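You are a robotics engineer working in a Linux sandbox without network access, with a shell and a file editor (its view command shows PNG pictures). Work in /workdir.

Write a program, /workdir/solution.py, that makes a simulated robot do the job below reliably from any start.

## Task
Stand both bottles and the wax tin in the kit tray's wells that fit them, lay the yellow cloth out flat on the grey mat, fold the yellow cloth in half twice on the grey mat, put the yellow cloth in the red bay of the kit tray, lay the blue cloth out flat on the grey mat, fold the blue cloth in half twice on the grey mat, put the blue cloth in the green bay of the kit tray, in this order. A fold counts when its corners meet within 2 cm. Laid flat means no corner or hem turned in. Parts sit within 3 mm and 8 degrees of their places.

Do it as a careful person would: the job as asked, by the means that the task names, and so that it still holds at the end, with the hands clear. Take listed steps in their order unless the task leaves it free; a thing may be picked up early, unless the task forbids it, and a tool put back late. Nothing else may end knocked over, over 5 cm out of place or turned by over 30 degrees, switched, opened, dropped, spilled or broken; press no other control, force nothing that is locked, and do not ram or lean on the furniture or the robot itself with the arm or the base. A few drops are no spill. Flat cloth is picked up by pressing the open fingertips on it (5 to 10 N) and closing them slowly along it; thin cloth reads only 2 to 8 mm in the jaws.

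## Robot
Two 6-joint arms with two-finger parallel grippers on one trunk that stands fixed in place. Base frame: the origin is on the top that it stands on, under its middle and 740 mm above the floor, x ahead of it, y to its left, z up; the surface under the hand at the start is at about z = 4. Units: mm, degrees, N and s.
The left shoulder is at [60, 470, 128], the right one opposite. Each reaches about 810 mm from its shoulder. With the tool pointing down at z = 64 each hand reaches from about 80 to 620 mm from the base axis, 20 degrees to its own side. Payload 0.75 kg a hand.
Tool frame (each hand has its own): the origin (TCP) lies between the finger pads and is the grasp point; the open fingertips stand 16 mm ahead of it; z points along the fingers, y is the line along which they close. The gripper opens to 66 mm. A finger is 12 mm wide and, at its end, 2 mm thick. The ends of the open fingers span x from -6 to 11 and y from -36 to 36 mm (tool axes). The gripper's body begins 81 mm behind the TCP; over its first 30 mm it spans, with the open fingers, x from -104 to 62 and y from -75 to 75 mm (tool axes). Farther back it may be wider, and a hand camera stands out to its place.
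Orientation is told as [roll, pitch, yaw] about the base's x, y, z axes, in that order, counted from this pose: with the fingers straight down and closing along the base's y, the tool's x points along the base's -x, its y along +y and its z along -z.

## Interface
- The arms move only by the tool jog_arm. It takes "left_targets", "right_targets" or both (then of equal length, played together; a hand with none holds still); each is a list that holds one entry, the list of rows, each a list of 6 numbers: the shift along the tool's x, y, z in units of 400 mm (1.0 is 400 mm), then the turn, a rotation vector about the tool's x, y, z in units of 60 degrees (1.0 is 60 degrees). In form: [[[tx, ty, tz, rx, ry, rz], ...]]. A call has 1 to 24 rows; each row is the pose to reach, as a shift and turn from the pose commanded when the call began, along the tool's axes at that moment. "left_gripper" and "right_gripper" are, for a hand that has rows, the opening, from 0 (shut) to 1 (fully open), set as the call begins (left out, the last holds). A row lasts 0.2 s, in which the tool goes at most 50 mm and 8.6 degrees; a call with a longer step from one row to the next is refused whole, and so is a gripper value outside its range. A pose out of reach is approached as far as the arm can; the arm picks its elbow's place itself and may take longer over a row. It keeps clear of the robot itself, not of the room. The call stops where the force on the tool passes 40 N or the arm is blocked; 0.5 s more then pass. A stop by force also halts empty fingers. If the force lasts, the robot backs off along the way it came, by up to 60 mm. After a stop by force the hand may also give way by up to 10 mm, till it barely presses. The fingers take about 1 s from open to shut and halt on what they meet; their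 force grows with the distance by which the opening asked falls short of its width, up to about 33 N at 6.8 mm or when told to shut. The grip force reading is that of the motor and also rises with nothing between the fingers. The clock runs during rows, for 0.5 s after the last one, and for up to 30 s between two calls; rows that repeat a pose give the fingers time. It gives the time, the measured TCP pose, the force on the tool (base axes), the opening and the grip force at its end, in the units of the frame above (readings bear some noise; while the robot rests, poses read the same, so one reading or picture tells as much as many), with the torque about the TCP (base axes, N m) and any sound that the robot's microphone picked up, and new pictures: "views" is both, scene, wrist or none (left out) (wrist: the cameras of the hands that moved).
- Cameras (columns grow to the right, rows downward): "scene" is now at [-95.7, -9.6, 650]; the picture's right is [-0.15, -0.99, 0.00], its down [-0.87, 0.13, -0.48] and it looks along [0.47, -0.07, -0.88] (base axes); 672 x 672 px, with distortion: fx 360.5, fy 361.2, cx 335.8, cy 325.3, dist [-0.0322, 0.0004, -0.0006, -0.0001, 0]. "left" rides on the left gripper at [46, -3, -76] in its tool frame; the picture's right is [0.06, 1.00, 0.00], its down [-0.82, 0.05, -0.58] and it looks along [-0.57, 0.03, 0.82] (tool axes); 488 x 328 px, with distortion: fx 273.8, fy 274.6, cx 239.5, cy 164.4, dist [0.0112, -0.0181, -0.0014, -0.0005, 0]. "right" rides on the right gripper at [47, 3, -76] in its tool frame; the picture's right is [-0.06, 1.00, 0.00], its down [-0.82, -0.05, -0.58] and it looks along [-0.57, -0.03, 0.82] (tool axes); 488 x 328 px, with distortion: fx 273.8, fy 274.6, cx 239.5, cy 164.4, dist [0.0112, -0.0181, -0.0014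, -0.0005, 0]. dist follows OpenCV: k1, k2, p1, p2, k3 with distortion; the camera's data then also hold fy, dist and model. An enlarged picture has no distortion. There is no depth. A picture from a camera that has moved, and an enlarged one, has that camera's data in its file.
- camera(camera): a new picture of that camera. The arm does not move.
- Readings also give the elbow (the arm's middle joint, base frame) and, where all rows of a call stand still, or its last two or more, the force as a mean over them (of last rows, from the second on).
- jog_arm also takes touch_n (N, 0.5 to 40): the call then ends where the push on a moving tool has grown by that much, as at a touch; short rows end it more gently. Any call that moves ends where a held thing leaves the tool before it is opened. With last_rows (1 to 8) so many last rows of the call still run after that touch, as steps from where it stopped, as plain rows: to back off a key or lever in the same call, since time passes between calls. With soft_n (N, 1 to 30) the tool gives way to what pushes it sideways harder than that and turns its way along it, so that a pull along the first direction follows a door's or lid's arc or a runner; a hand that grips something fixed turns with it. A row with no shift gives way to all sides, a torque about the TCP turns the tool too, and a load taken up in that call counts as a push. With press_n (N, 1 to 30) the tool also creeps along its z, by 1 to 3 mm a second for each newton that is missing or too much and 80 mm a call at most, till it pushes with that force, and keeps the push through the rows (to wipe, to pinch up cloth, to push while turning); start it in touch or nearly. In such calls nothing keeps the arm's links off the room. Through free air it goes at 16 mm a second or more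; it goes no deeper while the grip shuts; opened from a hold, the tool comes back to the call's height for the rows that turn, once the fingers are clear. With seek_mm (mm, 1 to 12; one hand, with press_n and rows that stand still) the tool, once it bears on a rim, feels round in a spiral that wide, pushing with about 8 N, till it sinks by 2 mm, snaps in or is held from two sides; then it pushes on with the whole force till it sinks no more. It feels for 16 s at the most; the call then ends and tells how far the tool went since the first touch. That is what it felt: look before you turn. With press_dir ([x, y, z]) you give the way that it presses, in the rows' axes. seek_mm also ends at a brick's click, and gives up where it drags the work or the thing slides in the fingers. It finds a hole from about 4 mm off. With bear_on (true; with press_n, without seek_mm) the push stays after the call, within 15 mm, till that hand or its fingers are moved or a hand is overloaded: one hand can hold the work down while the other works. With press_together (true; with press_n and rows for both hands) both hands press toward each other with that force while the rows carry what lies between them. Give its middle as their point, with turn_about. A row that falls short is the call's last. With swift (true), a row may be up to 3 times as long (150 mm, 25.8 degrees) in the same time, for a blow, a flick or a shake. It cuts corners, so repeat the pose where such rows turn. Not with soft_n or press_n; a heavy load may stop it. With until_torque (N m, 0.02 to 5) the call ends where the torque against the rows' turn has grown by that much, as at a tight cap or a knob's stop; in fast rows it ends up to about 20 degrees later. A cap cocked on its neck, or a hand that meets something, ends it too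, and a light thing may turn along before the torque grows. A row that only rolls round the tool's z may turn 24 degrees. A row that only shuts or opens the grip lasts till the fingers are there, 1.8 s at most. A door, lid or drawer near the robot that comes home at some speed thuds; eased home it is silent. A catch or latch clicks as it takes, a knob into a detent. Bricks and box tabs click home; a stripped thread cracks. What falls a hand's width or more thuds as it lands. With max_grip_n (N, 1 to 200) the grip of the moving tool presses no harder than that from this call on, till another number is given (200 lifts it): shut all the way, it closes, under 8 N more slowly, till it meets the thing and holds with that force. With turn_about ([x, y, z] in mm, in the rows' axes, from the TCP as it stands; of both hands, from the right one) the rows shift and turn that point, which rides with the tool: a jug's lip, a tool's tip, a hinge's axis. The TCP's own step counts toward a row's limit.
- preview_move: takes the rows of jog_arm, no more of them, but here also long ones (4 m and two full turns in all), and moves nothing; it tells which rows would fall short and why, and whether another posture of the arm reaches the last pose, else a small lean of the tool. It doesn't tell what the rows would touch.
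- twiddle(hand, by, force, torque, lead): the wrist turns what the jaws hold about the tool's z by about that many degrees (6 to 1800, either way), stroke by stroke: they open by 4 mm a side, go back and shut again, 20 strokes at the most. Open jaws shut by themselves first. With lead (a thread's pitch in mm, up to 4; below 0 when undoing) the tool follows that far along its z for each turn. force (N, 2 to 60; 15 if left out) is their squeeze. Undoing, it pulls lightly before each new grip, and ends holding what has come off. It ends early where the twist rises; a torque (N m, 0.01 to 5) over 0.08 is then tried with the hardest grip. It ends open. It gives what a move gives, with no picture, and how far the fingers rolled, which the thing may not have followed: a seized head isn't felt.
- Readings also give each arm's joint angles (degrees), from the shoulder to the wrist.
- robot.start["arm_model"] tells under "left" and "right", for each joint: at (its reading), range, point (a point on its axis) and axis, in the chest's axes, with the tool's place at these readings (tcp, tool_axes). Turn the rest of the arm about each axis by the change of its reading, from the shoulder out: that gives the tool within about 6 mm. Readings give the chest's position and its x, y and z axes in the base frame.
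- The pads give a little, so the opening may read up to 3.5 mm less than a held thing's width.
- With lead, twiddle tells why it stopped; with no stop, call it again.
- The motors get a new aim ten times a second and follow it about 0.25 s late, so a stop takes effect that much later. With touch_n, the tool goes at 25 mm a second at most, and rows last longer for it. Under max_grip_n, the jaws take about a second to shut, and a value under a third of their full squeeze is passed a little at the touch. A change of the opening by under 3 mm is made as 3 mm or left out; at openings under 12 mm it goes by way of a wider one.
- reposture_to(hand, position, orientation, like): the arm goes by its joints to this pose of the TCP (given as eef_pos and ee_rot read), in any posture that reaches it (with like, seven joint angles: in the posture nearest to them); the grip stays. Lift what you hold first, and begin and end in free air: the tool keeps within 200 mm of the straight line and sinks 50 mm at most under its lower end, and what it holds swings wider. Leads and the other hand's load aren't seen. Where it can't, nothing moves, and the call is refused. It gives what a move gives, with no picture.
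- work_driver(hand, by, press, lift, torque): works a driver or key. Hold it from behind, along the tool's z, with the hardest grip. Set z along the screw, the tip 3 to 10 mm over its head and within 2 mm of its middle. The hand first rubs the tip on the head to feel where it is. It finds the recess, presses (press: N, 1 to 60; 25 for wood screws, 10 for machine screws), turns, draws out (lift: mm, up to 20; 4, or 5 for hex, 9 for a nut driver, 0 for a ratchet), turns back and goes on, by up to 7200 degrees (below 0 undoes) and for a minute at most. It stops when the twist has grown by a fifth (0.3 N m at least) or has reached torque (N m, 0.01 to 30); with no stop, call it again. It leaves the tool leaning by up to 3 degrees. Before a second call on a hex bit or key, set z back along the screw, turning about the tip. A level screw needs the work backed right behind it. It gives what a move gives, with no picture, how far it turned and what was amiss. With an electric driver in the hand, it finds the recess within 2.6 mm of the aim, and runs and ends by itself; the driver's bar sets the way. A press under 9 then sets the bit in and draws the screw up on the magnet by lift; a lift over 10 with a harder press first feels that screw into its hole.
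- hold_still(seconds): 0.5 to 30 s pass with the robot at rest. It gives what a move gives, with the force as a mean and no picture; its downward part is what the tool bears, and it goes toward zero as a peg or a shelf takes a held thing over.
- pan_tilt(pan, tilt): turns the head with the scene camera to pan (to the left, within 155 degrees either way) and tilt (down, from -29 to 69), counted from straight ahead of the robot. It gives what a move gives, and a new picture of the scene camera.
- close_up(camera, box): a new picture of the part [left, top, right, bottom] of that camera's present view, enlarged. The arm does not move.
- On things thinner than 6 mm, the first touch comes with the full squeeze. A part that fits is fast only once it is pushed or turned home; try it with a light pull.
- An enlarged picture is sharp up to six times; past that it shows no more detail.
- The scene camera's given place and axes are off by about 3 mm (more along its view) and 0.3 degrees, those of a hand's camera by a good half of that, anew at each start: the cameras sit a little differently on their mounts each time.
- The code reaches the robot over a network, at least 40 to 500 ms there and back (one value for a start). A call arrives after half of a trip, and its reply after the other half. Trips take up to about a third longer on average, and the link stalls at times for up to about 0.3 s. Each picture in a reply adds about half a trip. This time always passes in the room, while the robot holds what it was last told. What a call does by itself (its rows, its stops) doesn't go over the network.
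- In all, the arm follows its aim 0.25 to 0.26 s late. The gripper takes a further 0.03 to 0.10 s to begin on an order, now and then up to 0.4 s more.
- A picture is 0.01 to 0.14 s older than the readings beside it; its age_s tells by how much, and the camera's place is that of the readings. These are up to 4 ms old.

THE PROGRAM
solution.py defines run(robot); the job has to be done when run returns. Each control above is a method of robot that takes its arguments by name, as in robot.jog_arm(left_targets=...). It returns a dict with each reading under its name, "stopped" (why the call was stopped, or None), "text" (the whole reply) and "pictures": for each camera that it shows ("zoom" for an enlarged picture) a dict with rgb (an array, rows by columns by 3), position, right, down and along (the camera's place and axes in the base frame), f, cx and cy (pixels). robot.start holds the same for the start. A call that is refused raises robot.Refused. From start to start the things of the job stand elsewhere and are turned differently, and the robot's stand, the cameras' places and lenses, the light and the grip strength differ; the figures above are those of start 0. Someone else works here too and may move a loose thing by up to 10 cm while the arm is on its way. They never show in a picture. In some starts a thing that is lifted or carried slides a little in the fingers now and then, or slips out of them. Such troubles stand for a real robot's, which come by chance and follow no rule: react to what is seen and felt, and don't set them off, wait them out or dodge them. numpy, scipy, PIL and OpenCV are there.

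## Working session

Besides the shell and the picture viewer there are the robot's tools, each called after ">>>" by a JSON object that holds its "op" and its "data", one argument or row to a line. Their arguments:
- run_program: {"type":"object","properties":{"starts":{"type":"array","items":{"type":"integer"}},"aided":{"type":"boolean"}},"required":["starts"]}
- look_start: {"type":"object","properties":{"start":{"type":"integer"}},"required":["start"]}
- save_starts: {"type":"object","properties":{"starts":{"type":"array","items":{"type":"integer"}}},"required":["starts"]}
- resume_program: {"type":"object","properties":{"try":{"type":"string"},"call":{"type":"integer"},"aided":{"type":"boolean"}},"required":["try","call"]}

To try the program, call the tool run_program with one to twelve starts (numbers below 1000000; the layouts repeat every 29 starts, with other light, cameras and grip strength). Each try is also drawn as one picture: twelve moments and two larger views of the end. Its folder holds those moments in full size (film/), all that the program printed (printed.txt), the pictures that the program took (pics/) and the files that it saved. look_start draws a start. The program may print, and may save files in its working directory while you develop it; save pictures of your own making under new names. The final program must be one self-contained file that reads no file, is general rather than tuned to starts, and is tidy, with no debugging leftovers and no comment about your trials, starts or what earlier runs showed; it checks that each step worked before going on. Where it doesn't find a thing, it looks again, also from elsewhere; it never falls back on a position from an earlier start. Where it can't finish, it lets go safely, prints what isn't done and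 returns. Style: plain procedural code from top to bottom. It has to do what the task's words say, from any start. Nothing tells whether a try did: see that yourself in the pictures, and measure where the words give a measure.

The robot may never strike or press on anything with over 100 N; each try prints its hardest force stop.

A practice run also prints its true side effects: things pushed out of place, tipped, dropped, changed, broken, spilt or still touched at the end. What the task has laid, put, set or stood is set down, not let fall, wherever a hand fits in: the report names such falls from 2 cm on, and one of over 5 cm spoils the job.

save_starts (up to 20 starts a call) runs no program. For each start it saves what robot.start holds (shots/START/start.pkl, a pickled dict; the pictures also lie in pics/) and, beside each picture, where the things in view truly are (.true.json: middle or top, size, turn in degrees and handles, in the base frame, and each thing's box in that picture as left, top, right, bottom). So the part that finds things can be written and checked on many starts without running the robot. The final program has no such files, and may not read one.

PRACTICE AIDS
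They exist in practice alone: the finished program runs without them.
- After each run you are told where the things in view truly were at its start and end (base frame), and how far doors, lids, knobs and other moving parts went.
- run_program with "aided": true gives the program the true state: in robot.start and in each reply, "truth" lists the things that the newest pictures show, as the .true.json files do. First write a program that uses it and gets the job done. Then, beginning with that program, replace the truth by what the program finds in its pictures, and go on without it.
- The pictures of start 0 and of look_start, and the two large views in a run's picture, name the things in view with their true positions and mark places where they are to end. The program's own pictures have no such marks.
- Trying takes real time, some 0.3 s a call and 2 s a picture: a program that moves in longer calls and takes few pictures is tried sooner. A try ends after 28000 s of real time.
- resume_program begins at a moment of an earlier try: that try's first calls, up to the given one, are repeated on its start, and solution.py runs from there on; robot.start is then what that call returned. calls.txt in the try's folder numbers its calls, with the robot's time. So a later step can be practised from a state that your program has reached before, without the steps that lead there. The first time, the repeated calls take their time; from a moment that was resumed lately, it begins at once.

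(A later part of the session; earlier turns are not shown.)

```bash
cd /workdir; cat src/p1_base.py src/p5_hold.py
```

```text
"""Stock the care kit: stand the bottles and the tin in their wells, then spread, fold and stow both cloths.

Lengths are in mm and angles in degrees. A hand's pose is [x, y, z, yaw, lean x, lean y]: the place of the
TCP, the heading that its camera faces, and the way that the fingers lean from straight down.
"""
import cv2
import numpy as np
from scipy.ndimage import gaussian_filter1d, minimum_filter1d
from scipy.optimize import least_squares
from scipy.spatial.transform import Rotation

HANDS = ("left", "right")
SIDE = {"left": 1.0, "right": -1.0}
FINGERS_DOWN = np.diag([-1.0, 1.0, -1.0])
REAL_JOINTS = [0, 1, 3, 4, 5, 6]
FULL_GAP = 66.0
TIP = 16.0

state = {}


class GiveUp(Exception):
    """A step cannot be finished."""


class Setback(Exception):
    """A move with cloth went wrong: let go, look again and go on from what is seen."""


# ---------------------------------------------------------------- geometry

def wrap(angle, period=360.0):
    return (angle + period / 2) % period - period / 2


def unit(vector):
    return np.asarray(vector, float) / max(np.linalg.norm(vector), 1e-9)


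def heading(vector):
    return np.degrees(np.arctan2(vector[1], vector[0]))


def toward(angle):
    return np.array([np.cos(np.radians(angle)), np.sin(np.radians(angle))])


def distance(a, b):
    return np.linalg.norm(np.asarray(a, float)[:2] - np.asarray(b, float)[:2])


def turn_y(angle):
    c, s = toward(angle)
    return np.array([[c, 0, s], [0, 1, 0], [-s, 0, c]])


def turn_z(angle):
    c, s = toward(angle)
    return np.array([[c, -s, 0], [s, c, 0], [0, 0, 1]])


def turn_by(vector):
    return cv2.Rodrigues(np.radians(np.asarray(vector, float)))[0]


def pose(place, z, yaw=0.0, lean=(0.0, 0.0)):
    return np.array([place[0], place[1], z, yaw, lean[0], lean[1]], float)


def shifted(p, by):
    return p + np.r_[by, np.zeros(6 - len(by))]


def at_height(p, z):
    return np.r_[p[:2], z, p[3:]]


def axes_of(p):
    return turn_by([p[5], -p[4], 0]) @ turn_z(p[3]) @ FINGERS_DOWN


# ---------------------------------------------------------------- kinematics

def arm_from_model(start, hand):
    """Link lengths of an arm. Its errors (joint zeros, seat, camera mount) are found by calibrate_hand."""
    model = start["arm_model"][hand]
    points = np.array(model["point"])
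    upper = points[3] - points[1]
    return {"shoulder": points[1] + start["chest position"],
            "upper": np.linalg.norm(upper),
            "crook": heading([upper[2], upper[:2] @ toward(-SIDE[hand] * model["at"][0])]) - model["at"][1],
            "fore": np.linalg.norm(points[5] - points[3]),
            "hand": np.linalg.norm(np.array(model["tcp"]) - points[5]),
            "range": np.array(model["range"])[REAL_JOINTS],
            "errors": np.zeros(17)}


def forward(hand, q):
    """Place and axes of the tool that the joint angles q stand for."""
    arm, s = state["arm"][hand], -SIDE[hand]
    waist = turn_z(s * q[0])
    fore = waist @ turn_y(q[1] + q[2])
    axes = fore @ turn_z(s * q[3]) @ turn_y(q[4]) @ turn_z(s * q[5])
    elbow = arm["shoulder"] + arm["upper"] * (waist @ turn_y(q[1] + arm["crook"]))[:, 2]
    return elbow + arm["fore"] * fore[:, 2] + arm["hand"] * axes[:, 2], axes


def inverse(hand, place, axes):
    """Joint angles (elbow up) for a tool pose, and by how much the wrist is within the arm's reach."""
    arm, s = state["arm"][hand], -SIDE[hand]
    wrist = place - arm["hand"] * axes[:, 2] - arm["shoulder"]
    a, b, far = arm["upper"], arm["fore"], np.linalg.norm(wrist)
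    slope = np.degrees(np.arccos(wrist[2] / far))
    upper = slope - np.degrees(np.arccos(np.clip((a * a + far * far - b * b) / (2 * a * far), -1, 1)))
    fore = slope + np.degrees(np.arccos(np.clip((b * b + far * far - a * a) / (2 * b * far), -1, 1)))
    rest = (turn_z(heading(wrist)) @ turn_y(fore)).T @ axes
    q = [s * heading(wrist), upper - arm["crook"], fore - upper + arm["crook"], s * heading(rest[:, 2]),
         np.degrees(np.arccos(np.clip(rest[2, 2], -1, 1))), s * heading([-rest[2, 0], rest[2, 1]])]
    return np.array(q), a + b - far


def true_tool(hand, q, errors=None):
    """Where the tool truly is when the joints read q."""
    arm = state["arm"][hand]
    errors = arm["errors"] if errors is None else errors
    place, axes = forward(hand, q + errors[:6])
    seat = turn_by([errors[9], errors[10], 0])
    return arm["shoulder"] + errors[6:9] + seat @ (place - arm["shoulder"]), seat @ axes


def joints_for(hand, p):
    """The joint readings at which the tool truly has the pose p, and the reach that is left."""
    arm = state["arm"][hand]
    errors = arm["errors"]
    seat = turn_by([errors[9], errors[10], 0])
    place = arm["shoulder"] + seat.T @ (p[:3] - arm["shoulder"] - errors[6:9])
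    q, spare = inverse(hand, place, seat.T @ axes_of(p))
    return q - errors[:6], spare


def reachable(hand, p, spare=10.0):
    q, left_over = joints_for(hand, p)
    limits = state["arm"][hand]["range"]
    return bool(left_over > spare and q[4] > 18 and abs(q[3]) < 95
                and np.all(q > limits[:, 0] + 4) and np.all(q < limits[:, 1] - 4))


def outward(hand, place):
    """Heading from the hand's shoulder to a place."""
    return heading(np.asarray(place)[:2] - state["arm"][hand]["shoulder"][:2])


def read_tool(hand):
    reply = state["reply"]
    axes = Rotation.from_euler("xyz", reply[hand + "_ee_rot"], degrees=True).as_matrix() @ FINGERS_DOWN
    return np.array(reply[hand + "_eef_pos"], float), axes


def read_joints(hand):
    return inverse(hand, *read_tool(hand))[0]


def pose_at(hand, q):
    """The hand's true pose at the joint readings q."""
    place, axes = true_tool(hand, q)
    lean = unit(axes[:2, 2]) * np.degrees(np.arccos(np.clip(-axes[2, 2], -1, 1)))
    upright = turn_by([-lean[1], lean[0], 0]) @ axes
    return facing(hand, np.r_[place, heading(-upright[:, 0]), lean])


def facing(hand, p):
    """The same pose, with its yaw counted the way round that the wrist can turn."""
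    out = outward(hand, p)
    return np.r_[p[:3], out + wrap(p[3] - out), p[4:]]


def where(hand):
    return pose_at(hand, read_joints(hand))


def gap(hand):
    return state["reply"][hand + "_finger_gap"]


# ---------------------------------------------------------------- motion

def resync(hand):
    """Count the next rows from where the hand has got to."""
    state["command"][hand] = read_tool(hand)
    state["aim"][hand] = where(hand)


def follow(paths, gaps=None, **options):
    """Play one pose a row for each hand in paths. Returns why the robot stopped early, or None."""
    views = options.pop("views", None)
    count = len(next(iter(paths.values())))
    for first in range(0, count, 24):
        order, goals = dict(options), {}
        for hand, path in paths.items():
            place, axes = state["command"][hand]
            goals[hand] = [forward(hand, joints_for(hand, p)[0]) for p in path[first:first + 24]]
            order[hand + "_targets"] = [[
                np.r_[axes.T @ (to - place) / 400, Rotation.from_matrix(axes.T @ turn).as_rotvec(degrees=True) / 60]
                .round(6).tolist() for to, turn in goals[hand]]]
            if gaps and hand in gaps:
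                order[hand + "_gripper"] = float(np.clip(gaps[hand] / FULL_GAP, 0, 1))
        if views and first + 24 >= count:
            order["views"] = views
        state["reply"] = state["robot"].jog_arm(**order)
        for hand, path in paths.items():
            state["command"][hand] = goals[hand][-1]
            state["aim"][hand] = np.array(path[first:first + 24][-1], float)
            if state["reply"]["stopped"] or "press_n" in options or "soft_n" in options:
                resync(hand)
        if state["reply"]["stopped"]:
            return state["reply"]["stopped"]
    return None


def rows_between(a, b, pace):
    """How many rows the way from one pose to another needs, as a fraction."""
    turn = np.degrees(np.arccos(np.clip((np.trace(axes_of(a).T @ axes_of(b)) - 1) / 2, -1, 1)))
    turn = max(turn, np.hypot(b[3] - a[3], np.linalg.norm(b[4:] - a[4:])))
    return max(np.linalg.norm(b[:3] - a[:3]) / pace, turn / 6.5, 0.01)


def move(routes, pace=40.0, rest=0, gaps=None, **options):
    """Take each hand along straight lines through its poses, pace mm a row; the hands keep in step."""
    routes = {hand: np.vstack([state["aim"][hand], route]) for hand, route in routes.items()}
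    paths = {hand: [] for hand in routes}
    for leg in range(len(next(iter(routes.values()))) - 1):
        rows = int(np.ceil(max(rows_between(route[leg], route[leg + 1], pace) for route in routes.values())))
        for hand, route in routes.items():
            paths[hand] += list(np.linspace(route[leg], route[leg + 1], rows + 1)[1:])
    return follow({hand: path + path[-1:] * rest for hand, path in paths.items()}, gaps, **options)


def stay(hands, rows, gaps=None, **options):
    return follow({hand: [state["aim"][hand]] * rows for hand in hands}, gaps, **options)


def travel(goals, gaps=None, **options):
    """Swing the hands to their goals through free air, joint by joint and never lower than the ends."""
    ends = {hand: (joints_for(hand, state["aim"][hand])[0], joints_for(hand, goal)[0]) for hand, goal in goals.items()}
    rows = 1
    for _ in range(12):
        paths = {hand: np.array([pose_at(hand, q) for q in np.linspace(*ends[hand], rows + 1)]) for hand in goals}
        for path in paths.values():
            path[:, 2] = np.maximum(path[:, 2], np.linspace(path[0, 2], path[-1, 2], rows + 1))
        longest = max(rows_between(a, b, 42) for path in paths.values() for a, b in zip(path, path[1:]))
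        if longest <= 1:
            break
        rows = int(np.ceil(rows * longest))
    return follow({hand: list(path[1:]) for hand, path in paths.items()}, gaps, **options)


def rest_pose(hand):
    place = state["arm"][hand]["shoulder"][:2] + [180, -30 * SIDE[hand]]
    return pose(place, 270, outward(hand, place))


def park(*hands):
    """Bring the hands out of the scene camera's way."""
    away = [hand for hand in hands if np.abs(state["aim"][hand] - rest_pose(hand)).max() > 5]
    if away:
        travel({hand: rest_pose(hand) for hand in away})


def wake(robot):
    start = robot.start
    state.clear()
    state.update(robot=robot, reply=start, command={}, aim={}, arm={hand: arm_from_model(start, hand) for hand in HANDS})
    state["mount"] = {hand: hand_view(hand, start["pictures"][hand])["mount"] for hand in HANDS}
    for hand in HANDS:
        resync(hand)


def settle(goals, within=1.5, tries=2):
    """Correct the hands until their readings agree with the goals."""
    for _ in range(tries):
        off = {hand: goal for hand, goal in goals.items() if np.linalg.norm((goal - where(hand))[:3]) > within}
        if not off:
            return
        for hand in off:
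            resync(hand)
        move(off)


# ---------------------------------------------------------------- holding cloth

HAND_BOXES = np.array([[[-20, -36, -45], [15, 36, 16]], [[-45, -62, -81], [68, 62, -45]],
                       [[-45, -75, -135], [68, 75, -81]], [[-122, -28, -150], [-45, 28, -81]],
                       [[-50, -50, -240], [50, 50, -135]]], float)
HAND_POINTS = np.vstack([np.stack(np.meshgrid(*np.linspace(*box, 4).T), -1).reshape(-1, 3) for box in HAND_BOXES])
OPTION = {}


def clearance(poses):
    """Room between the two grippers."""
    room = []
    for a, b in ((poses["left"], poses["right"]), (poses["right"], poses["left"])):
        points = ((HAND_POINTS @ axes_of(a).T + a[:3] - b[:3]) @ axes_of(b))[:, None]
        outside = np.maximum(np.maximum(HAND_BOXES[:, 0] - points, points - HAND_BOXES[:, 1]), 0)
        room.append(np.linalg.norm(outside, axis=2).min())
    return min(room)


def surface(place):
    """Height of the top under a place: the mat or the table."""
    mat = state["mat"]
    local = turn_z(-mat[2])[:2, :2] @ (np.asarray(place)[:2] - mat[:2])
    return MAT_TOP if np.abs(local).max() < MAT_SIZE / 2 else 0.0


def tip_pose(point, yaw, lean=(0.0, 0.0)):
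    """The pose whose fingertips are at point."""
    p = pose(point, point[2], yaw, lean)
    return shifted(p, -TIP * axes_of(p)[:, 2])


def tip_of(p):
    return p[:3] + TIP * axes_of(p)[:, 2]


def holding_pose(hand, point, yaw, tilt=(0.0, 0.0), least=(0.0, 0.0)):
    """Fingertips at point and leaning by least and by what the reach leaves of tilt, or away from the shoulder."""
    out = outward(hand, point)
    ways = [(lean, share) for lean in range(0, 76, 3) for share in (1, 0.85, 0.7, 0.5, 0.25, 0)[:6 if np.any(tilt) else 1]]
    for lean, share in sorted(ways, key=lambda way: way[0] - 30 * way[1]):
        p = tip_pose(point, np.clip(yaw, out - 160, out + 160), lean * toward(out) + share * np.array(tilt) + least)
        if reachable(hand, p, 14) and (HAND_POINTS[64:] @ axes_of(p)[2]).min() + p[2] > 14:
            return p
    raise Setback("out of reach")


def holding_poses(points, yaws, tilts=None):
    """Poses for the hands, leaning apart as far as they need."""
    middle = np.mean(list(points.values()), 0)
    for apart in range(0, 41, 4):
        poses = {hand: holding_pose(hand, point, yaws[hand], tilts[hand] if tilts else (0, 0), apart * unit((middle - point)[:2]))
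                 for hand, point in points.items()}
        if len(poses) == 1 or clearance(poses) > 16:
            return poses
    raise Setback("no room for both hands")


def pinch_pose(hand, place, yaw, least=0):
    """Both fingertips level on the top at place, or None if that is out of reach."""
    out = outward(hand, place)
    yaw = out + wrap(yaw - out)
    way = toward(yaw) * np.sign(toward(yaw) @ toward(out))
    for lean in range(least, 41, 4):
        slant = np.sin(np.radians(lean))
        p = tip_pose(np.r_[place[:2] + 12 * slant * way, surface(place) + 6 * slant], yaw, lean * way)
        if reachable(hand, p, 14) and reachable(hand, shifted(p, [0, 0, 70]), 4):
            return p
    return None


def press(hands, rows, gaps=None, force=5, **options):
    stay(hands, rows, gaps, press_n=force, **options)


def descend(poses, heights, **options):
    """Come down over the poses by way of these heights, making up for the joints' lag on each leg."""
    for height in heights:
        for hand in poses:
            resync(hand)
        move({hand: shifted(p, [0, 0, height]) for hand, p in poses.items()}, pace=max(8, height * 1.5), **(options if height == heights[-1] else {}))


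def jaw_line(p, inward):
    """The level direction along which the jaws close, counted the way that inward points."""
    line = unit(axes_of(p)[:2, 1])
    return line * np.sign(line @ inward)


def holds(hands):
    return all(gap(hand) > 0.55 for hand in hands)


def touch_down(poses, heights, force):
    """Come down on the poses until the fingertips press with that force."""
    descend(poses, heights + (-5,))
    for rows in (3, 2):
        press(poses, rows, force=force)


def pinch(poses, widths, inwards, force=7):
    """Press the open fingertips on the cloth; the inner one pins it while the outer one sweeps its edge up.

    A hand that feels nothing bites deeper. Returns by how much.
    """
    inwards = {hand: jaw_line(p, inwards[hand]) for hand, p in poses.items()}
    poses = {hand: shifted(p, np.r_[0, 0, 0, 0, 1.5 * inwards[hand]]) for hand, p in poses.items()}
    travel({hand: shifted(p, [0, 0, 70]) for hand, p in poses.items()}, widths)
    deeper, empty = dict.fromkeys(poses, 0), list(poses)
    for more in (0, 8, 16):
        wider = {hand: min(widths[hand] + more, FULL_GAP) for hand in empty}
        if more:
            press(empty, 2, wider)
            rise(empty, 30)
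        touch_down({hand: shifted(poses[hand], more / 2 * inwards[hand]) for hand in empty}, (14,) if more else (32, 14), force)
        follow({hand: [shifted(state["aim"][hand], np.r_[(wider[hand] / 2 + 3) * inwards[hand], -2] * share) for share in (0.7, 1, 1)]
                for hand in empty}, dict.fromkeys(empty, 0), press_n=force)
        stay(empty, 2, dict.fromkeys(empty, 0))
        deeper.update(dict.fromkeys(empty, more))
        empty = [hand for hand in empty if not holds([hand])]
        print("   PINCH", more, [(hand[0], gap(hand), state["reply"][hand + "_gripper_force"]) for hand in poses])
        if not empty:
            return deeper
    raise Setback("the cloth was not caught")


def carry(*steps, **options):
    """Move the hands that hold cloth through steps, each of which holds a pose for each hand."""
    stopped = move({hand: [step[hand] for step in steps] for hand in steps[0]}, **options)
    if stopped or not all(gap(hand) > 0.15 for hand in steps[0]):
        raise Setback(stopped or "the cloth slipped out")


def raised(poses, by):
    return {hand: shifted(p, [0, 0, by]) for hand, p in poses.items()}


def rise(hands, by=80):
    move({hand: shifted(state["aim"][hand], [0, 0, by]) for hand in hands}, pace=20)


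def let_go():
    """Lower what the hands still hold, open them and draw them up."""
    for hand in HANDS:
        resync(hand)
    for hand in HANDS:
        point, p = tip_of(where(hand)), where(hand)
        if holds([hand]) and gap(hand) < 14 and point[2] > 45:
            move({hand: shifted(p, [0, 0, 40 - point[2]])}, pace=25)
    stay(HANDS, 3, dict.fromkeys(HANDS, 30))
    move({hand: at_height(state["aim"][hand], max(state["aim"][hand][2], 140)) for hand in HANDS}, pace=25)


def glide(poses, by):
    """Shift the hands from the poses at a steady height. A soft joint that turns back lets the hand sag at first."""
    for share, sag in ((1 / 3, 5.5), (2 / 3, 2), (1, 0)):
        for hand in poses:
            resync(hand)
        move({hand: shifted(p, np.r_[share * by[hand], sag * np.clip(0.2 - unit(by[hand]) @ toward(outward(hand, p)), 0, 1)])
              for hand, p in poses.items()}, pace=8)


def set_down(poses, inwards, stroke):
    """Bring the held edges down to their poses, open the jaws a little and slide them off outwards."""
    descend(poses, (8, 0))
    stay(poses, 2, dict.fromkeys(poses, 13))
    glide(poses, {hand: -(stroke + 8) * jaw_line(p, inwards[hand]) for hand, p in poses.items()})
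    rise(poses, 70)


def flat_pinch(hand, place, line):
    """The handiest pose with both fingertips on the top at place and the jaws along line."""
    ways = [p for p in (pinch_pose(hand, place, heading(line) + turn) for turn in (90, -90)) if p is not None]
    if not ways:
        raise Setback("out of reach")
    return min(ways, key=lambda p: abs(p[3] - outward(hand, place)))


def smooth_out(hand, corner, inward, far, how):
    """Pin the cloth far inside a corner with one finger, and stroke the corner flat with the other."""
    p = flat_pinch(hand, corner + far * inward, inward)
    travel({hand: shifted(p, [0, 0, 70])}, {hand: 0})
    descend({hand: p}, (25, -2))
    press([hand], 3, force=3)
    if how == "hover":
        glide({hand: at_height(p, where(hand)[2] + 3)}, {hand: -(far + 6) * inward})
    else:
        wide = min(far + 4, FULL_GAP)
        follow({hand: [shifted(state["aim"][hand], -wide / 2 * share * inward) for share in (0.3, 0.6, 0.9, 1, 1)]}, {hand: wide}, press_n=3)
    rise([hand], 70)


def slide(shape, by):
    """Press a closed fingertip of each hand on the flat cloth and draw it along."""
    ahead = shape["corners"].mean(0) + [85 * by[0] / np.abs(by).sum(), 0]
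    places = {hand: ahead + [0, 100 * SIDE[hand]] for hand in HANDS}
    poses = {hand: flat_pinch(hand, places[hand], [0, 1]) for hand in HANDS}
    travel(raised(poses, 60), dict.fromkeys(poses, 0))
    touch_down(poses, (20,), 3)
    move({hand: shifted(state["aim"][hand], by + 4 * unit(by)) for hand in poses}, pace=8, press_n=3)
    rise(poses, 60)


def pull_taut():
    """Draw the hands apart until the cloth between them is taut. Returns how far apart the fingertips then are."""
    for hand in ("left", "right", "left"):
        before = where(hand)
        apart = axes_of(state["aim"][hand]).T @ [0, SIDE[hand], 0]
        stay([hand], 14, press_n=2, press_dir=apart.round(4).tolist())
        if distance(before, where(hand)) < 25:
            break
    return distance(*[tip_of(where(hand)) for hand in HANDS])
```

```bash
cd /workdir; cat src/p6_spread.py src/p7_fold.py
```

```text
# ---------------------------------------------------------------- spreading a cloth

def bite_of(tip):
    """How far inside and outside a tip the two fingers come down."""
    return tip.get("bite") or (34.0, 9.0)


def corner_pinches(hand, tip):
    """The ways in which a hand can pinch a tip of the cloth, as (cost, pose), best first."""
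    bite = bite_of(tip)
    place = tip["place"] + tip["inward"] * (bite[0] - bite[1]) / 2
    ways = []
    for skew in (0, 25, -25, 50, -50):
        for yaw in heading(tip["inward"]) + skew + np.array([90, -90]):
            for least in (0, 8, 16, 24):
                p = pinch_pose(hand, place, yaw, least)
                if p is not None and off_tray(place + np.outer([-1, 1], toward(yaw + 90)) * sum(bite) / 2).min() > 14:
                    ways.append((abs(skew) / 25 + np.linalg.norm(p[4:]) / 30 + abs(p[3] - outward(hand, place)) / 200, p))
    return sorted(ways, key=lambda way: way[0])


def landing_yaw(hand, p, inward, turn, way):
    """The yaw that lays a corner, pinched at p, with its other face up, once the cloth is turned and faces way along x."""
    facing_way = turn + wrap(heading([way, 0]) - heading(jaw_line(p, inward)) - turn)
    return p[3] + facing_way + 45 * way * SIDE[hand]


def pair_pinch(tips, middle):
    """The cost, the poses at which the hands pinch their tips together, and the yaws at which they lay them; or None."""
    across = tips["left"]["place"] - tips["right"]["place"]
    turn, way = wrap(90 - heading(across)), np.sign(cross(middle - tips["right"]["place"], across))
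    ways = {hand: [] for hand in HANDS}
    for hand in HANDS:
        for cost, p in corner_pinches(hand, tips[hand]):
            yaw = landing_yaw(hand, p, tips[hand]["inward"], turn, way)
            twist = abs(yaw - outward(hand, state["mat"][:2] + [0, 110 * SIDE[hand]]))
            if twist < 135:
                ways[hand].append((cost + twist / 400, p, yaw))
    for left, right in sorted(((a, b) for a in ways["left"] for b in ways["right"]), key=lambda pair: pair[0][0] ** 2 + pair[1][0] ** 2)[:300]:
        poses = {"left": left[1], "right": right[1]}
        closed = {hand: shifted(p, 18 * jaw_line(p, tips[hand]["inward"])) for hand, p in poses.items()}
        if clearance(closed) > 10 and clearance(poses) > 10:
            return {"cost": left[0] + right[0], "tips": tips, "turn": turn, "way": way,
                    "poses": poses, "yaws": {"left": left[2], "right": right[2]}}
    return None


def pair_merit(a, b, size, round_trip):
    """How likely two tips are neighbouring corners: clean ones, with one straight hem between them."""
    walk = abs(wrap(a["index"] - b["index"], round_trip))
    return (np.hypot(a["clean"], 0.2) * np.hypot(b["clean"], 0.2) * (distance(a["place"], b["place"]) / walk) ** 3
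            * np.interp(walk / size, [0.5, 0.95, 1.04, 1.12], [0.2, 1, 1, 0.03]))


def stretched(plan, middle, z, span, share=1.0):
    """The hands' poses with the cloth between them, when they have made that share of the turn which lines it up."""
    half = span / 2 * toward(90 - (1 - share) * plan["turn"])
    return holding_poses({hand: np.r_[middle + SIDE[hand] * half, z] for hand in HANDS},
                         {hand: p[3] + share * (plan["yaws"][hand] - p[3]) for hand, p in plan["poses"].items()})


def lifting_steps(plan, size):
    """The steps from a pinch of two tips to where the cloth hangs free over the mat."""
    ends = [tip["place"] + bite_of(tip)[0] * jaw_line(plan["poses"][hand], tip["inward"]) for hand, tip in plan["tips"].items()]
    between, over = np.mean(ends, 0), np.array([np.clip(state["mat"][0], 300, 360), state["mat"][1]])
    return [stretched(plan, between + share * (over - between), z, distance(*ends) - 12, share)
            for share, z in ((0, 90), (0.25, 190), (0.5, size + 10), (0.75, size + 30), (1, size + 30))]


def best_pair(shape, tips, size):
    """The best way to take two tips together, with its merit; or None."""
    pairs = [(pair_merit(a, b, size, len(shape["outline"])), a, b) for a in tips for b in tips
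             if a["place"][1] - b["place"][1] > -0.25 * distance(a["place"], b["place"]) and distance(a["place"], b["place"]) > 100]
    best = None
    for merit, a, b in sorted(pairs, key=lambda pair: -pair[0])[:10]:
        if best and best["merit"] > merit:
            break
        plan = pair_pinch({"left": a, "right": b}, shape["middle"])
        if plan and (not best or merit / (1 + plan["cost"] / 4) > best["merit"]):
            try:
                best = dict(plan, merit=merit / (1 + plan["cost"] / 4), lift=lifting_steps(plan, size))
            except Setback:
                continue
    return best


def corner_tips(shape):
    """The corners of a shape's quadrilateral as tips."""
    corners, tips = shape["corners"], []
    for k, corner in enumerate(corners):
        sides = [unit(corners[k - 3] - corner), unit(corners[k - 1] - corner)]
        tips.append({"place": corner, "sides": sides, "inward": unit(sum(sides)), "clean": 1 / (1 + (shape["missing"][k] / 20) ** 2),
                     "index": np.linalg.norm(shape["outline"] - corner, axis=1).argmin()})
    return tips


def hang_and_trail(shape, size):
    """Lift the cloth by one tip so that it falls open, and draw it out across the mat."""
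    options = [(tip["clean"] / (1 + cost / 4), hand, tip, p) for tip in shape["tips"] for hand in HANDS
               for cost, p in corner_pinches(hand, tip)[:1]]
    if not options:
        raise GiveUp("the cloth is out of reach")
    _, hand, tip, p = max(options, key=lambda option: option[0])
    pinch({hand: p}, {hand: sum(bite_of(tip))}, {hand: tip["inward"]})
    mat = state["mat"]
    tail, head = (np.array([215, -110]), np.array([370, 190])) if hand == "left" else (np.array([220, 170]), mat[:2] + [70, -120])
    yaw = outward(hand, head) + wrap(p[3] + heading(head - tail) - heading(jaw_line(p, tip["inward"])) - outward(hand, head))
    yaw = np.clip(yaw, outward(hand, head) - 130, outward(hand, head) + 130)
    long = 1.36 * size
    carry({hand: shifted(p, [0, 0, 60])}, {hand: holding_pose(hand, [*(0.8 * p[:2] + 0.2 * tail), long], (p[3] + yaw) / 2)},
          {hand: holding_pose(hand, [*tail, long + 20], yaw)}, pace=30, rest=3)
    tilt = 25 * unit(tail - head)
    carry(*[{hand: holding_pose(hand, [*(tail + share * (head - tail)), z], yaw, share * tilt)}
            for share, z in ((0.2, long - 70), (0.75, 70), (1, 30))], pace=25)
    set_down({hand: holding_pose(hand, [*head, surface(head) + 8], yaw, tilt)}, {hand: unit(tail - head)}, bite_of(tip)[0])
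    return [(head + 20 * unit(head - tail), tip["clean"])]


def pinch_pair(plan):
    return pinch(plan["poses"], {hand: sum(bite_of(plan["tips"][hand])) for hand in HANDS}, {hand: plan["tips"][hand]["inward"] for hand in HANDS})


def lay_middle():
    """The place on the mat at which both hands reach a flat cloth best."""
    mat = state["mat"]
    return mat[:2] + np.clip([370, -25] - mat[:2], -12, 12)


def stretch_and_lay(plan, size):
    """Lift the cloth by two tips, stretch it between the hands and draw it down on the mat, over the mat's edge."""
    pinch_pair(plan)
    carry(*plan["lift"], pace=30)
    taut = pull_taut() - 4
    span, middle, way = min(taut, size - 20), lay_middle(), plan["way"]
    inset = np.clip((size - span) / 2, 15, 30)
    start = np.array([max(state["mat"][0] - way * (MAT_SIZE / 2 + 55), 135), middle[1]])
    end = middle + [way * (size / 2 - inset - 10), 0]
    print("   SPAN", round(taut), "way", way, [gap(hand) for hand in HANDS])
    carry(stretched(plan, start - [way * 15, 0], size + 30, span), pace=25, rest=3)
    places = {hand: end + [0, SIDE[hand] * span / 2] for hand in HANDS}
    inwards = {hand: unit([-way, -SIDE[hand]]) for hand in HANDS}
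    downs = holding_poses({hand: np.r_[places[hand], MAT_TOP + 8] for hand in HANDS}, plan["yaws"],
                          {hand: 25 * inwards[hand] for hand in HANDS})
    carry(*[stretched(plan, start + [way * far, 0], size - drop, span) for far, drop in ((0, 10), (50, 45), (110, 95))],
          stretched(plan, end - [way * 70, 0], 65, span), raised(downs, 16), pace=20)
    set_down(downs, inwards, 1.4 * inset)
    return [(places[hand] - 25 * inwards[hand], plan["tips"][hand]["clean"] * (1 if size - 80 < taut < size - 20 else 0.4)) for hand in HANDS]


def on_mat(points, margin=0.0):
    mat = state["mat"]
    return np.abs((np.asarray(points) - mat[:2]) @ turn_z(mat[2])[:2, :2]).max() < MAT_SIZE / 2 - margin


def nearly_flat(shape, size):
    return np.abs(shape["sides"] / size - 1).max() < 0.08 and shape["area"] > 0.88 * size ** 2


def lies_flat(shape, size):
    return np.abs(shape["sides"] / size - 1).max() < 0.04 and shape["ragged"] < 10 and shape["missing"].max() < 12


def spread(colour, rounds=10):
    """Lay a cloth out flat on the mat. Returns its shape, and the way along x to the corners that were held last."""
    size, known, way, ironed = CLOTH_SIZE[colour], [], 1, set()
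    for _ in range(rounds):
        shape = see_cloth(colour)
        try:
            if nearly_flat(shape, size):
                turned_in = [k for k in ((2, 3) if way > 0 else (0, 1)) if shape["missing"][k] >= 12 and k not in ironed]
                for k in turned_in:
                    tip = corner_tips(shape)[k]
                    print("   IRON", k)
                    smooth_out("left" if k in (0, 3) else "right", tip["place"], tip["inward"], 46, OPTION["iron"])
                    ironed.add(k)
                if turned_in:
                    continue
                print("   OFF", lay_middle() - shape["corners"].mean(0))
                if lies_flat(shape, size):
                    if on_mat(shape["corners"], 3):
                        return shape, way
                    slide(shape, lay_middle() - shape["corners"].mean(0))
                    continue
            for tip in shape["tips"]:
                tip["clean"] = max([tip["clean"]] + [0.6 * clean for place, clean in known if distance(place, tip["place"]) < 30])
            pair, ironed = best_pair(shape, shape["tips"], size), set()
            print("   PAIR", pair and ([t["place"].round().tolist() for t in pair["tips"].values()], round(pair["merit"], 3)))
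            if pair and pair["merit"] > (0.04 if known else 0.1):
                known, way = stretch_and_lay(pair, size), pair["way"]
            else:
                known = hang_and_trail(shape, size)
        except (Setback, state["robot"].Refused) as trouble:
            print("   SETBACK", trouble)
            let_go()
            known = []
    return see_cloth(colour), way


# ---------------------------------------------------------------- folding and stowing a cloth

def swing(start, end, share):
    """The point on a fold's arc."""
    along, up = (1 - np.cos(np.pi * share)) / 2, np.sin(np.pi * share)
    return np.r_[start + along * (end - start), MAT_TOP + 0.42 * distance(start, end) * up]


def edge_at(shape, place, inward):
    """Where the outline crosses the line through place along inward."""
    offset = shape["outline"] - place
    near = (np.abs(cross(inward, offset)) < 6) & (np.abs(offset @ inward) < 30)
    return place + inward * np.median(offset[near] @ inward) if near.any() else place


def fold_over(starts, ends, pinches, yaws, inwards, tilt, z, stroke):
    """Swing the held edges from starts to ends, tip the fingers back so that the edges lie forward, and let go."""
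    def poses_at(share, points):
        turns = {hand: share * (yaws[hand] - p[3]) for hand, p in pinches.items()}
        return holding_poses(points, {hand: p[3] + turns[hand] for hand, p in pinches.items()},
                             {hand: turn_z(turns[hand])[:2, :2] @ p[4:] + tilt * np.clip(2 * share - 0.5, 0, 1) * inwards[hand]
                              for hand, p in pinches.items()})

    arc = [poses_at(share, {hand: swing(starts[hand], ends[hand], share) for hand in pinches})
           for share in (0.12, 0.25, 0.37, 0.5, 0.63, 0.75)]
    downs = poses_at(1, {hand: np.r_[ends[hand], z] for hand in pinches})
    carry(*arc, raised(downs, 18), pace=15, views="wrist")
    held_state()
    set_down(downs, inwards, stroke)


def fold_across(shape, way):
    """Lay the corners that lie that way along x on the other two, with both hands."""
    corners, depth = corner_tips(shape), OPTION["depth"]
    tips = {hand: dict(corners[k], bite=(depth, 9)) for hand, k in zip(HANDS, (3, 2) if way > 0 else (0, 1))}
    goals = {hand: corners[k] for hand, k in zip(HANDS, (0, 1) if way > 0 else (3, 2))}
    plan = pair_pinch(tips, shape["middle"])
    if plan is None:
        raise Setback("the corners are out of reach")
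    deeper = pinch_pair(plan)
    starts, ends = ({hand: side[hand]["place"] + (depth + deeper[hand]) * side[hand]["inward"] for hand in HANDS} for side in (tips, goals))
    fold_over(starts, ends, plan["poses"], plan["yaws"], {hand: goals[hand]["inward"] for hand in HANDS}, 22, MAT_TOP + 10, depth)


def scoop(edge, inward, depth, yaw=None):
    """Take all layers of an edge with the right hand. Returns its pose, and the place of the cloth that it pins."""
    place = edge + inward * (depth - 8) / 2
    p = flat_pinch("right", place, inward) if yaw is None else pinch_pose("right", place, yaw)
    deeper = pinch({"right": p}, {"right": depth + 8}, {"right": inward})["right"]
    return p, edge + (depth + deeper) * inward


def fold_middle(shape):
    """Lift the folded cloth by its middle line, so that its halves hang together, and draw it down to the right."""
    near_left, near_right, far_right, far_left = shape["corners"]
    near, far = (near_left + near_right) / 2, (far_left + far_right) / 2
    middle, across = (near + far) / 2, unit(far - near)
    if OPTION["hands"] == 1:
        poses = {"right": flat_pinch("right", middle, toward(heading(across) + 90))}
        places = {"right": middle}
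    else:
        places = {"left": near + 14 * across, "right": far - 16 * across}
        for left, right in ((21, -21), (24, -17), (27, -13)):
            poses = {hand: facing(hand, tip_pose(np.r_[places[hand], MAT_TOP + 6 * abs(np.sin(np.radians(lean)))], heading(across) + turn, lean * across))
                     for hand, lean, turn in (("left", left, 180), ("right", right, 0))}
            if all(reachable(hand, p, 14) and reachable(hand, shifted(p, [0, 0, 70]), 4) for hand, p in poses.items()):
                break
        else:
            OPTION["hands"] = 1
            return fold_middle(shape)
    pinch(poses, dict.fromkeys(poses, OPTION["width"]), dict.fromkeys(poses, np.zeros(2)), OPTION["force"])
    end = np.array([np.clip(middle[0], state["mat"][0] - 60, state["mat"][0] + 20), state["mat"][1] - 105 if OPTION["hands"] == 1 else -95])

    def held(centre, z, tilt=0.0):
        return holding_poses({hand: np.r_[centre + 0.96 * (place - middle), MAT_TOP + z] for hand, place in places.items()},
                             {hand: p[3] for hand, p in poses.items()}, dict.fromkeys(poses, (0, tilt)))

    carry(held(middle, 70), held(middle, 140), pace=15)
    carry(held(end + [0, 180], 140), pace=15, rest=3)
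    scene_zoom(np.array([[*end + [-60, 260], 0], [*end + [60, 100], 0], [*end + [0, 180], 200]]))
    held_state()
    downs = held(end, 9, 25)
    carry(*[held(end + [0, back], z, tilt) for back, z, tilt in ((165, 128, 0), (130, 108, 0), (85, 72, 8), (35, 36, 18))], raised(downs, 14), pace=15)
    set_down(downs, dict.fromkeys(poses, np.array([0, 1.0])), 18 if OPTION["hands"] == 1 else -5)


def stow(shape, felt):
    """Take the folded cloth by its spine and draw it into its bay."""
    _, near, far, _ = shape["corners"]
    inward, tray = toward(heading(far - near) + 90), state["tray"]
    p, held = scoop(edge_at(shape, (near + far) / 2, inward), inward, OPTION["bite"], heading(inward) - 90)
    back = toward(tray[2] + 90)
    end = placed(BAYS[felt], tray) - back * ((shape["corners"].mean(0) - held) @ inward + 8)
    yaw = heading(back) - 90
    carry({"right": holding_pose("right", np.r_[held - 10 * inward, 50], p[3])}, {"right": holding_pose("right", np.r_[end + 180 * back, 72], yaw)}, pace=20)
    resync("right")
    down = facing("right", tip_pose(np.r_[end, TRAY_FLOOR + 12], yaw, -10 * back))
    carry({"right": holding_pose("right", np.r_[end + 60 * back, 66], yaw)}, raised({"right": down}, 20), pace=15)
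    set_down({"right": down}, {"right": back}, 12)
```

```bash
cd /workdir; cat src/p4_cloth.py; cat dev/log1.py dev/common.py dev/g.sh dev/a.py; ls runs | tail -5; ls runs/022* | head -30
```

```text
# ---------------------------------------------------------------- seeing cloth

CLOTH_SIZE = {"yellow": 253.0, "blue": 253.0}


def region_mask(camera, corners):
    """The pixels that show the inside of a polygon."""
    border = np.vstack([np.linspace(a, b, 12) for a, b in zip(corners, np.roll(corners, -1, 0))])
    mask = np.zeros(camera["rgb"].shape[:2], np.uint8)
    return cv2.fillPoly(mask, [project(camera, border).round().astype(np.int32)], 1) > 0


def free_table():
    """The table to the left of the tray."""
    near, far = placed([[-TRAY_SIZE[0] / 2, TRAY_SIZE[1] / 2 + 4], [TRAY_SIZE[0] / 2, TRAY_SIZE[1] / 2 + 4]], state["tray"])
    return np.insert([[10, near[1]], near, far, [745, far[1]], [745, 560], [10, 560]], 2, 0, 1)


def cloth_mask(camera, colour, region):
    _, hue, saturation, value = balanced(camera)
    if colour == "yellow":
        mask = (hue > 34) & (hue < 85) & (saturation > 0.24) & (value > 0.15)
    else:
        mask = (hue > 195) & (hue < 240) & (saturation > 0.22) & (value > 0.12)
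    return biggest(opened(mask & region_mask(camera, region), 3))


def cloth_shape(camera, colour, z, region):
    """The cloth's outline at height z (anticlockwise, a point each mm), its area and its tips; None if unseen."""
    mask = cloth_mask(camera, colour, region)
    if mask.sum() < 300:
        return None
    contour = max(cv2.findContours(mask.astype(np.uint8), cv2.RETR_EXTERNAL, cv2.CHAIN_APPROX_NONE)[0], key=len)
    ring = on_plane(camera, gaussian_filter1d(contour[:, 0].astype(float), 1.2, axis=0, mode="wrap"), z)[:, :2]
    area = cv2.contourArea(ring.astype(np.float32), True)
    ring = ring[::1 if area > 0 else -1]
    ring = np.vstack([ring, ring[:1]])
    walked = np.r_[0, np.cumsum(np.linalg.norm(np.diff(ring, axis=0), axis=1))]
    outline = np.stack([np.interp(np.arange(walked[-1]), walked, ring[:, k]) for k in (0, 1)], 1)
    light = cv2.GaussianBlur(camera["rgb"].astype(np.float32).mean(2), (0, 0), 1.5)
    shape = {"outline": outline, "area": abs(area), "middle": on_plane(camera, np.argwhere(mask)[::7, ::-1], z).mean(0)[:2]}
    shape["tips"] = find_tips(outline, lambda points: sample(light, project(camera, np.insert(points, 2, z, -1))))
    return shape


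def fit_line(points):
    """A point on the best line through the points, its way from the first to the last, and the scatter."""
    middle = points.mean(0)
    _, spread, axes = np.linalg.svd(points - middle, full_matrices=False)
    return middle, axes[0] * np.sign(axes[0] @ (points[-1] - points[0])), spread[1] / np.sqrt(len(points))


def cross(a, b):
    return a[..., 0] * b[..., 1] - a[..., 1] * b[..., 0]


def crossing(first, second):
    return first[0] + first[1] * cross(second[0] - first[0], second[1]) / (cross(first[1], second[1]) + 1e-9)


def find_tips(outline, light_at):
    """The pointed places of an outline. Each is rated by how much it looks like a corner of one flat layer."""
    ahead, behind = np.roll(outline, -16, 0) - outline, np.roll(outline, 16, 0) - outline
    angles = np.degrees(np.arctan2(cross(ahead, behind), (ahead * behind).sum(1))) % 360
    tips = []
    for index in np.flatnonzero((angles == minimum_filter1d(angles, 25, mode="wrap")) & (angles < 140)):
        sides = [fit_line(outline.take(index + way * np.arange(5, 28), 0, mode="wrap")) for way in (1, -1)]
        place, angle = outline[index], (heading(sides[1][1]) - heading(sides[0][1])) % 360
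        blunt = distance(crossing(*sides), place)
        spokes = toward(heading(sides[0][1]) + angle * np.linspace(0.18, 0.82, 9)).T
        light = light_at(place + np.arange(9, 34, 2)[:, None, None] * spokes)
        uneven = np.std(light) / np.mean(light)
        flaws = [(angle - 90) / 16, max(blunt - 1.2, 0) / 1.6, (sides[0][2] + sides[1][2]) / 1.2, uneven / 0.05]
        tips.append({"place": place, "index": index, "angle": angle, "sides": [side[1] for side in sides], "flaws": flaws,
                     "inward": toward(heading(sides[0][1]) + angle / 2), "clean": 1 / (1 + np.sum(np.square(flaws)) / 2)})
    return tips


def quadrilateral(outline):
    """The corners (near left, near right, far right, far left) where the outline's four main sides cross."""
    corners = cv2.boxPoints(cv2.minAreaRect(outline.astype(np.float32))).astype(float)
    corners = corners[np.argsort([(heading(corner - corners.mean(0)) - 90) % 360 for corner in corners])]
    for band in (30, 12, 5):
        lines = []
        for a, b in zip(corners, np.roll(corners, -1, 0)):
            along, off = (outline - a) @ unit(b - a) / distance(a, b), cross(unit(b - a), outline - a)
            near = np.flatnonzero((np.abs(along - 0.5) < 0.38) & (np.abs(off) < band))
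            lines.append(fit_line(outline[near[np.argsort(along[near])]]) if len(near) > 20 else (a, unit(b - a)))
        corners = np.array([crossing(lines[k - 1], lines[k]) for k in range(4)])
    return corners


def squared_up(shape):
    """Add to a shape its quadrilateral, the sides' lengths, and how far the outline strays from corners and sides."""
    corners, outline = quadrilateral(shape["outline"]), shape["outline"]
    ends = list(zip(corners, np.roll(corners, -1, 0)))
    off = np.min([cross(unit(b - a), outline - a) for a, b in ends], 0)
    from_corners = np.linalg.norm(outline[:, None] - corners, axis=2)
    return dict(shape, corners=corners, sides=np.array([distance(a, b) for a, b in ends]), missing=from_corners.min(0),
                ragged=np.abs(off[from_corners.min(1) > 25]).max(initial=0))


def see_cloth(colour, lift=1.5):
    """The shape of a cloth that lies on the table, from an enlarged picture."""
    park(*HANDS)
    for _ in range(3):
        rough = cloth_shape(scene_picture(), colour, MAT_TOP, free_table())
        if rough:
            camera = scene_zoom(np.insert(rough["outline"], 2, MAT_TOP, 1))
            shape = cloth_shape(camera, colour, surface(rough["middle"]) + lift, free_table())
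            if shape and shape["area"] > 0.1 * CLOTH_SIZE[colour] ** 2:
                report(colour, squared_up(shape))
                return squared_up(shape)
    raise GiveUp(f"the {colour} cloth was not found")
def corner_looks(colour,shape):
    c=own(colour); o=shape['outline']; n=len(o); out=[]
    for i in range(4):
        j=int(np.argmin([distance(p,shape['corners'][i]) for p in c])); eye=state['scene']['position']; q=(eye+(c[j]-eye)*(5.5-eye[2])/(c[j,2]-eye[2]))[:2]
        k=np.linalg.norm(o-q,axis=1).argmin()
        a=min(np.degrees(np.arccos(np.clip(unit(o[(m+9)%n]-o[m%n])@unit(o[(m-9)%n]-o[m%n]),-1,1))) for m in range(k-3,k+4)); d=distance(o[k],q); z=c[j,2]-surface(c[j])
        out.append(('X' if (a>138 or d>=5) and z<9 else 'U' if (a>125 or d>=5) and z>=9 else 'm' if a>118 else 'o',round(a),round(d),round(z),j))
    return out
def gaps_of(colour):
    c=own(colour); return sorted(round(float(np.linalg.norm(c[i]-c[j]))) for i in range(4) for j in range(i))
def report(colour,shape):
    t=truth(colour+' cloth')
    if not t: print('   SEEN',colour,'area %.2f'%(shape['area']/CLOTH_SIZE[colour]**2),shape['sides'].round(),shape['missing'].round(),round(shape['ragged'])); return
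    print('   SEEN',colour,'area %.2f'%(shape['area']/CLOTH_SIZE[colour]**2),shape['sides'].round(),shape['missing'].round(),'rag %.0f'%shape['ragged'],'|',t['lies_open'],'top',t['top_z'],
          ' '.join('%s%d/%d/%d'%c[:4] for c in corner_looks(colour,shape)) if t['lies_open']>0.85 else 'D%s z%s'%(gaps_of(colour),own(colour)[:,2]))
def held_state():
    c=own(state['colour'])
    print('   HOLD',[(h[0],gap(h),(c[np.argmin(np.linalg.norm(c-tip_of(where(h)),axis=1))]-tip_of(where(h))).round().tolist()) for h in HANDS if where(h)[2]<200],c[:,2])
def setup(robot):
    if robot.start['time']>0:
        key=min(RESUME,key=lambda k:abs(k[0]-robot.start['time'])+abs(k[1]-robot.start['left_eef_pos'][0]))
        state.update(RESUME[key],robot=robot,reply=robot.start); state['resumed']={k:state[k] for k in('mount','scene')}
        for h in HANDS: resync(h)
        print('   RESUMED',state['case'],key,robot.start['time']); return
    wake(robot); park(*HANDS); survey()
    for h in HANDS[::-1]: calibrate_hand(h)
    state['shift']=np.r_[state['mat'][:2]-truth('grey mat')['top'][:2],0]
def which(robot):
    key=[round(v,1) for v in robot.start['left_eef_pos']]
    return KEYS.index(key) if key in KEYS else 0
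def own(colour): return np.array(truth(colour+' cloth')['own_corners'])+state['shift']
#!/bin/bash
# g.sh run pattern
for r in $(ls -d /workdir/runs/$1_* | sort -V); do echo "== ${r##*_}"; grep -E "$2" $r/log.txt | sed 's/^ *//; s/\. / /g; s/\.\]/]/g; s/  */ /g; s/\[ /[/g' | cut -c1-${3:-170}; done
import sys; sys.path.insert(0,'/workdir/dev')
from tips import *
# a.py run fname cols size [starts]: the first see_cloth zoom after each stretch of calls under fname
n,name,cols,S=sys.argv[1],sys.argv[2].split(','),int(sys.argv[3]),int(sys.argv[4]); starts=sys.argv[5:]
ims=[]
for r in runs(n):
    s=r.split('start')[-1]
    if starts and s not in starts: continue
    L=log(r); on=False
    for i,d in enumerate(L):
        if any(x in d['stack'] for x in name) and 'see_cloth' not in d['stack'] and d['what']=='jog_arm': on=[x for x in name if x in d['stack']][-1]
        if on and 'zoom' in d['pictures'] and ('see_cloth' in d['stack'] or 'see_stowed' in d['stack']):
            cam,st=cam_of(d); state.update(st); shift=st.get('shift',np.zeros(3))
            im=draw(cam,None,true_of(L,i,st.get('colour','yellow')+' cloth'),shift,5.5)
            ims.append(label(cv2.resize(im,(S,S),interpolation=cv2.INTER_AREA),f'{s} #{i} {on[:9]}')); on=False
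show(ims,cols)
022_start5
022_start6
022_start7
022_start8
022_start9
runs/022_start0:
calls.txt
film
film.png
log.pkl
log.txt
pics
printed.txt
solution.py

runs/022_start1:
calls.txt
film
film.png
log.pkl
log.txt
pics
printed.txt
solution.py

runs/022_start10:
calls.txt
film
film.png
log.pkl
log.txt
pics
printed.txt
solution.py
```

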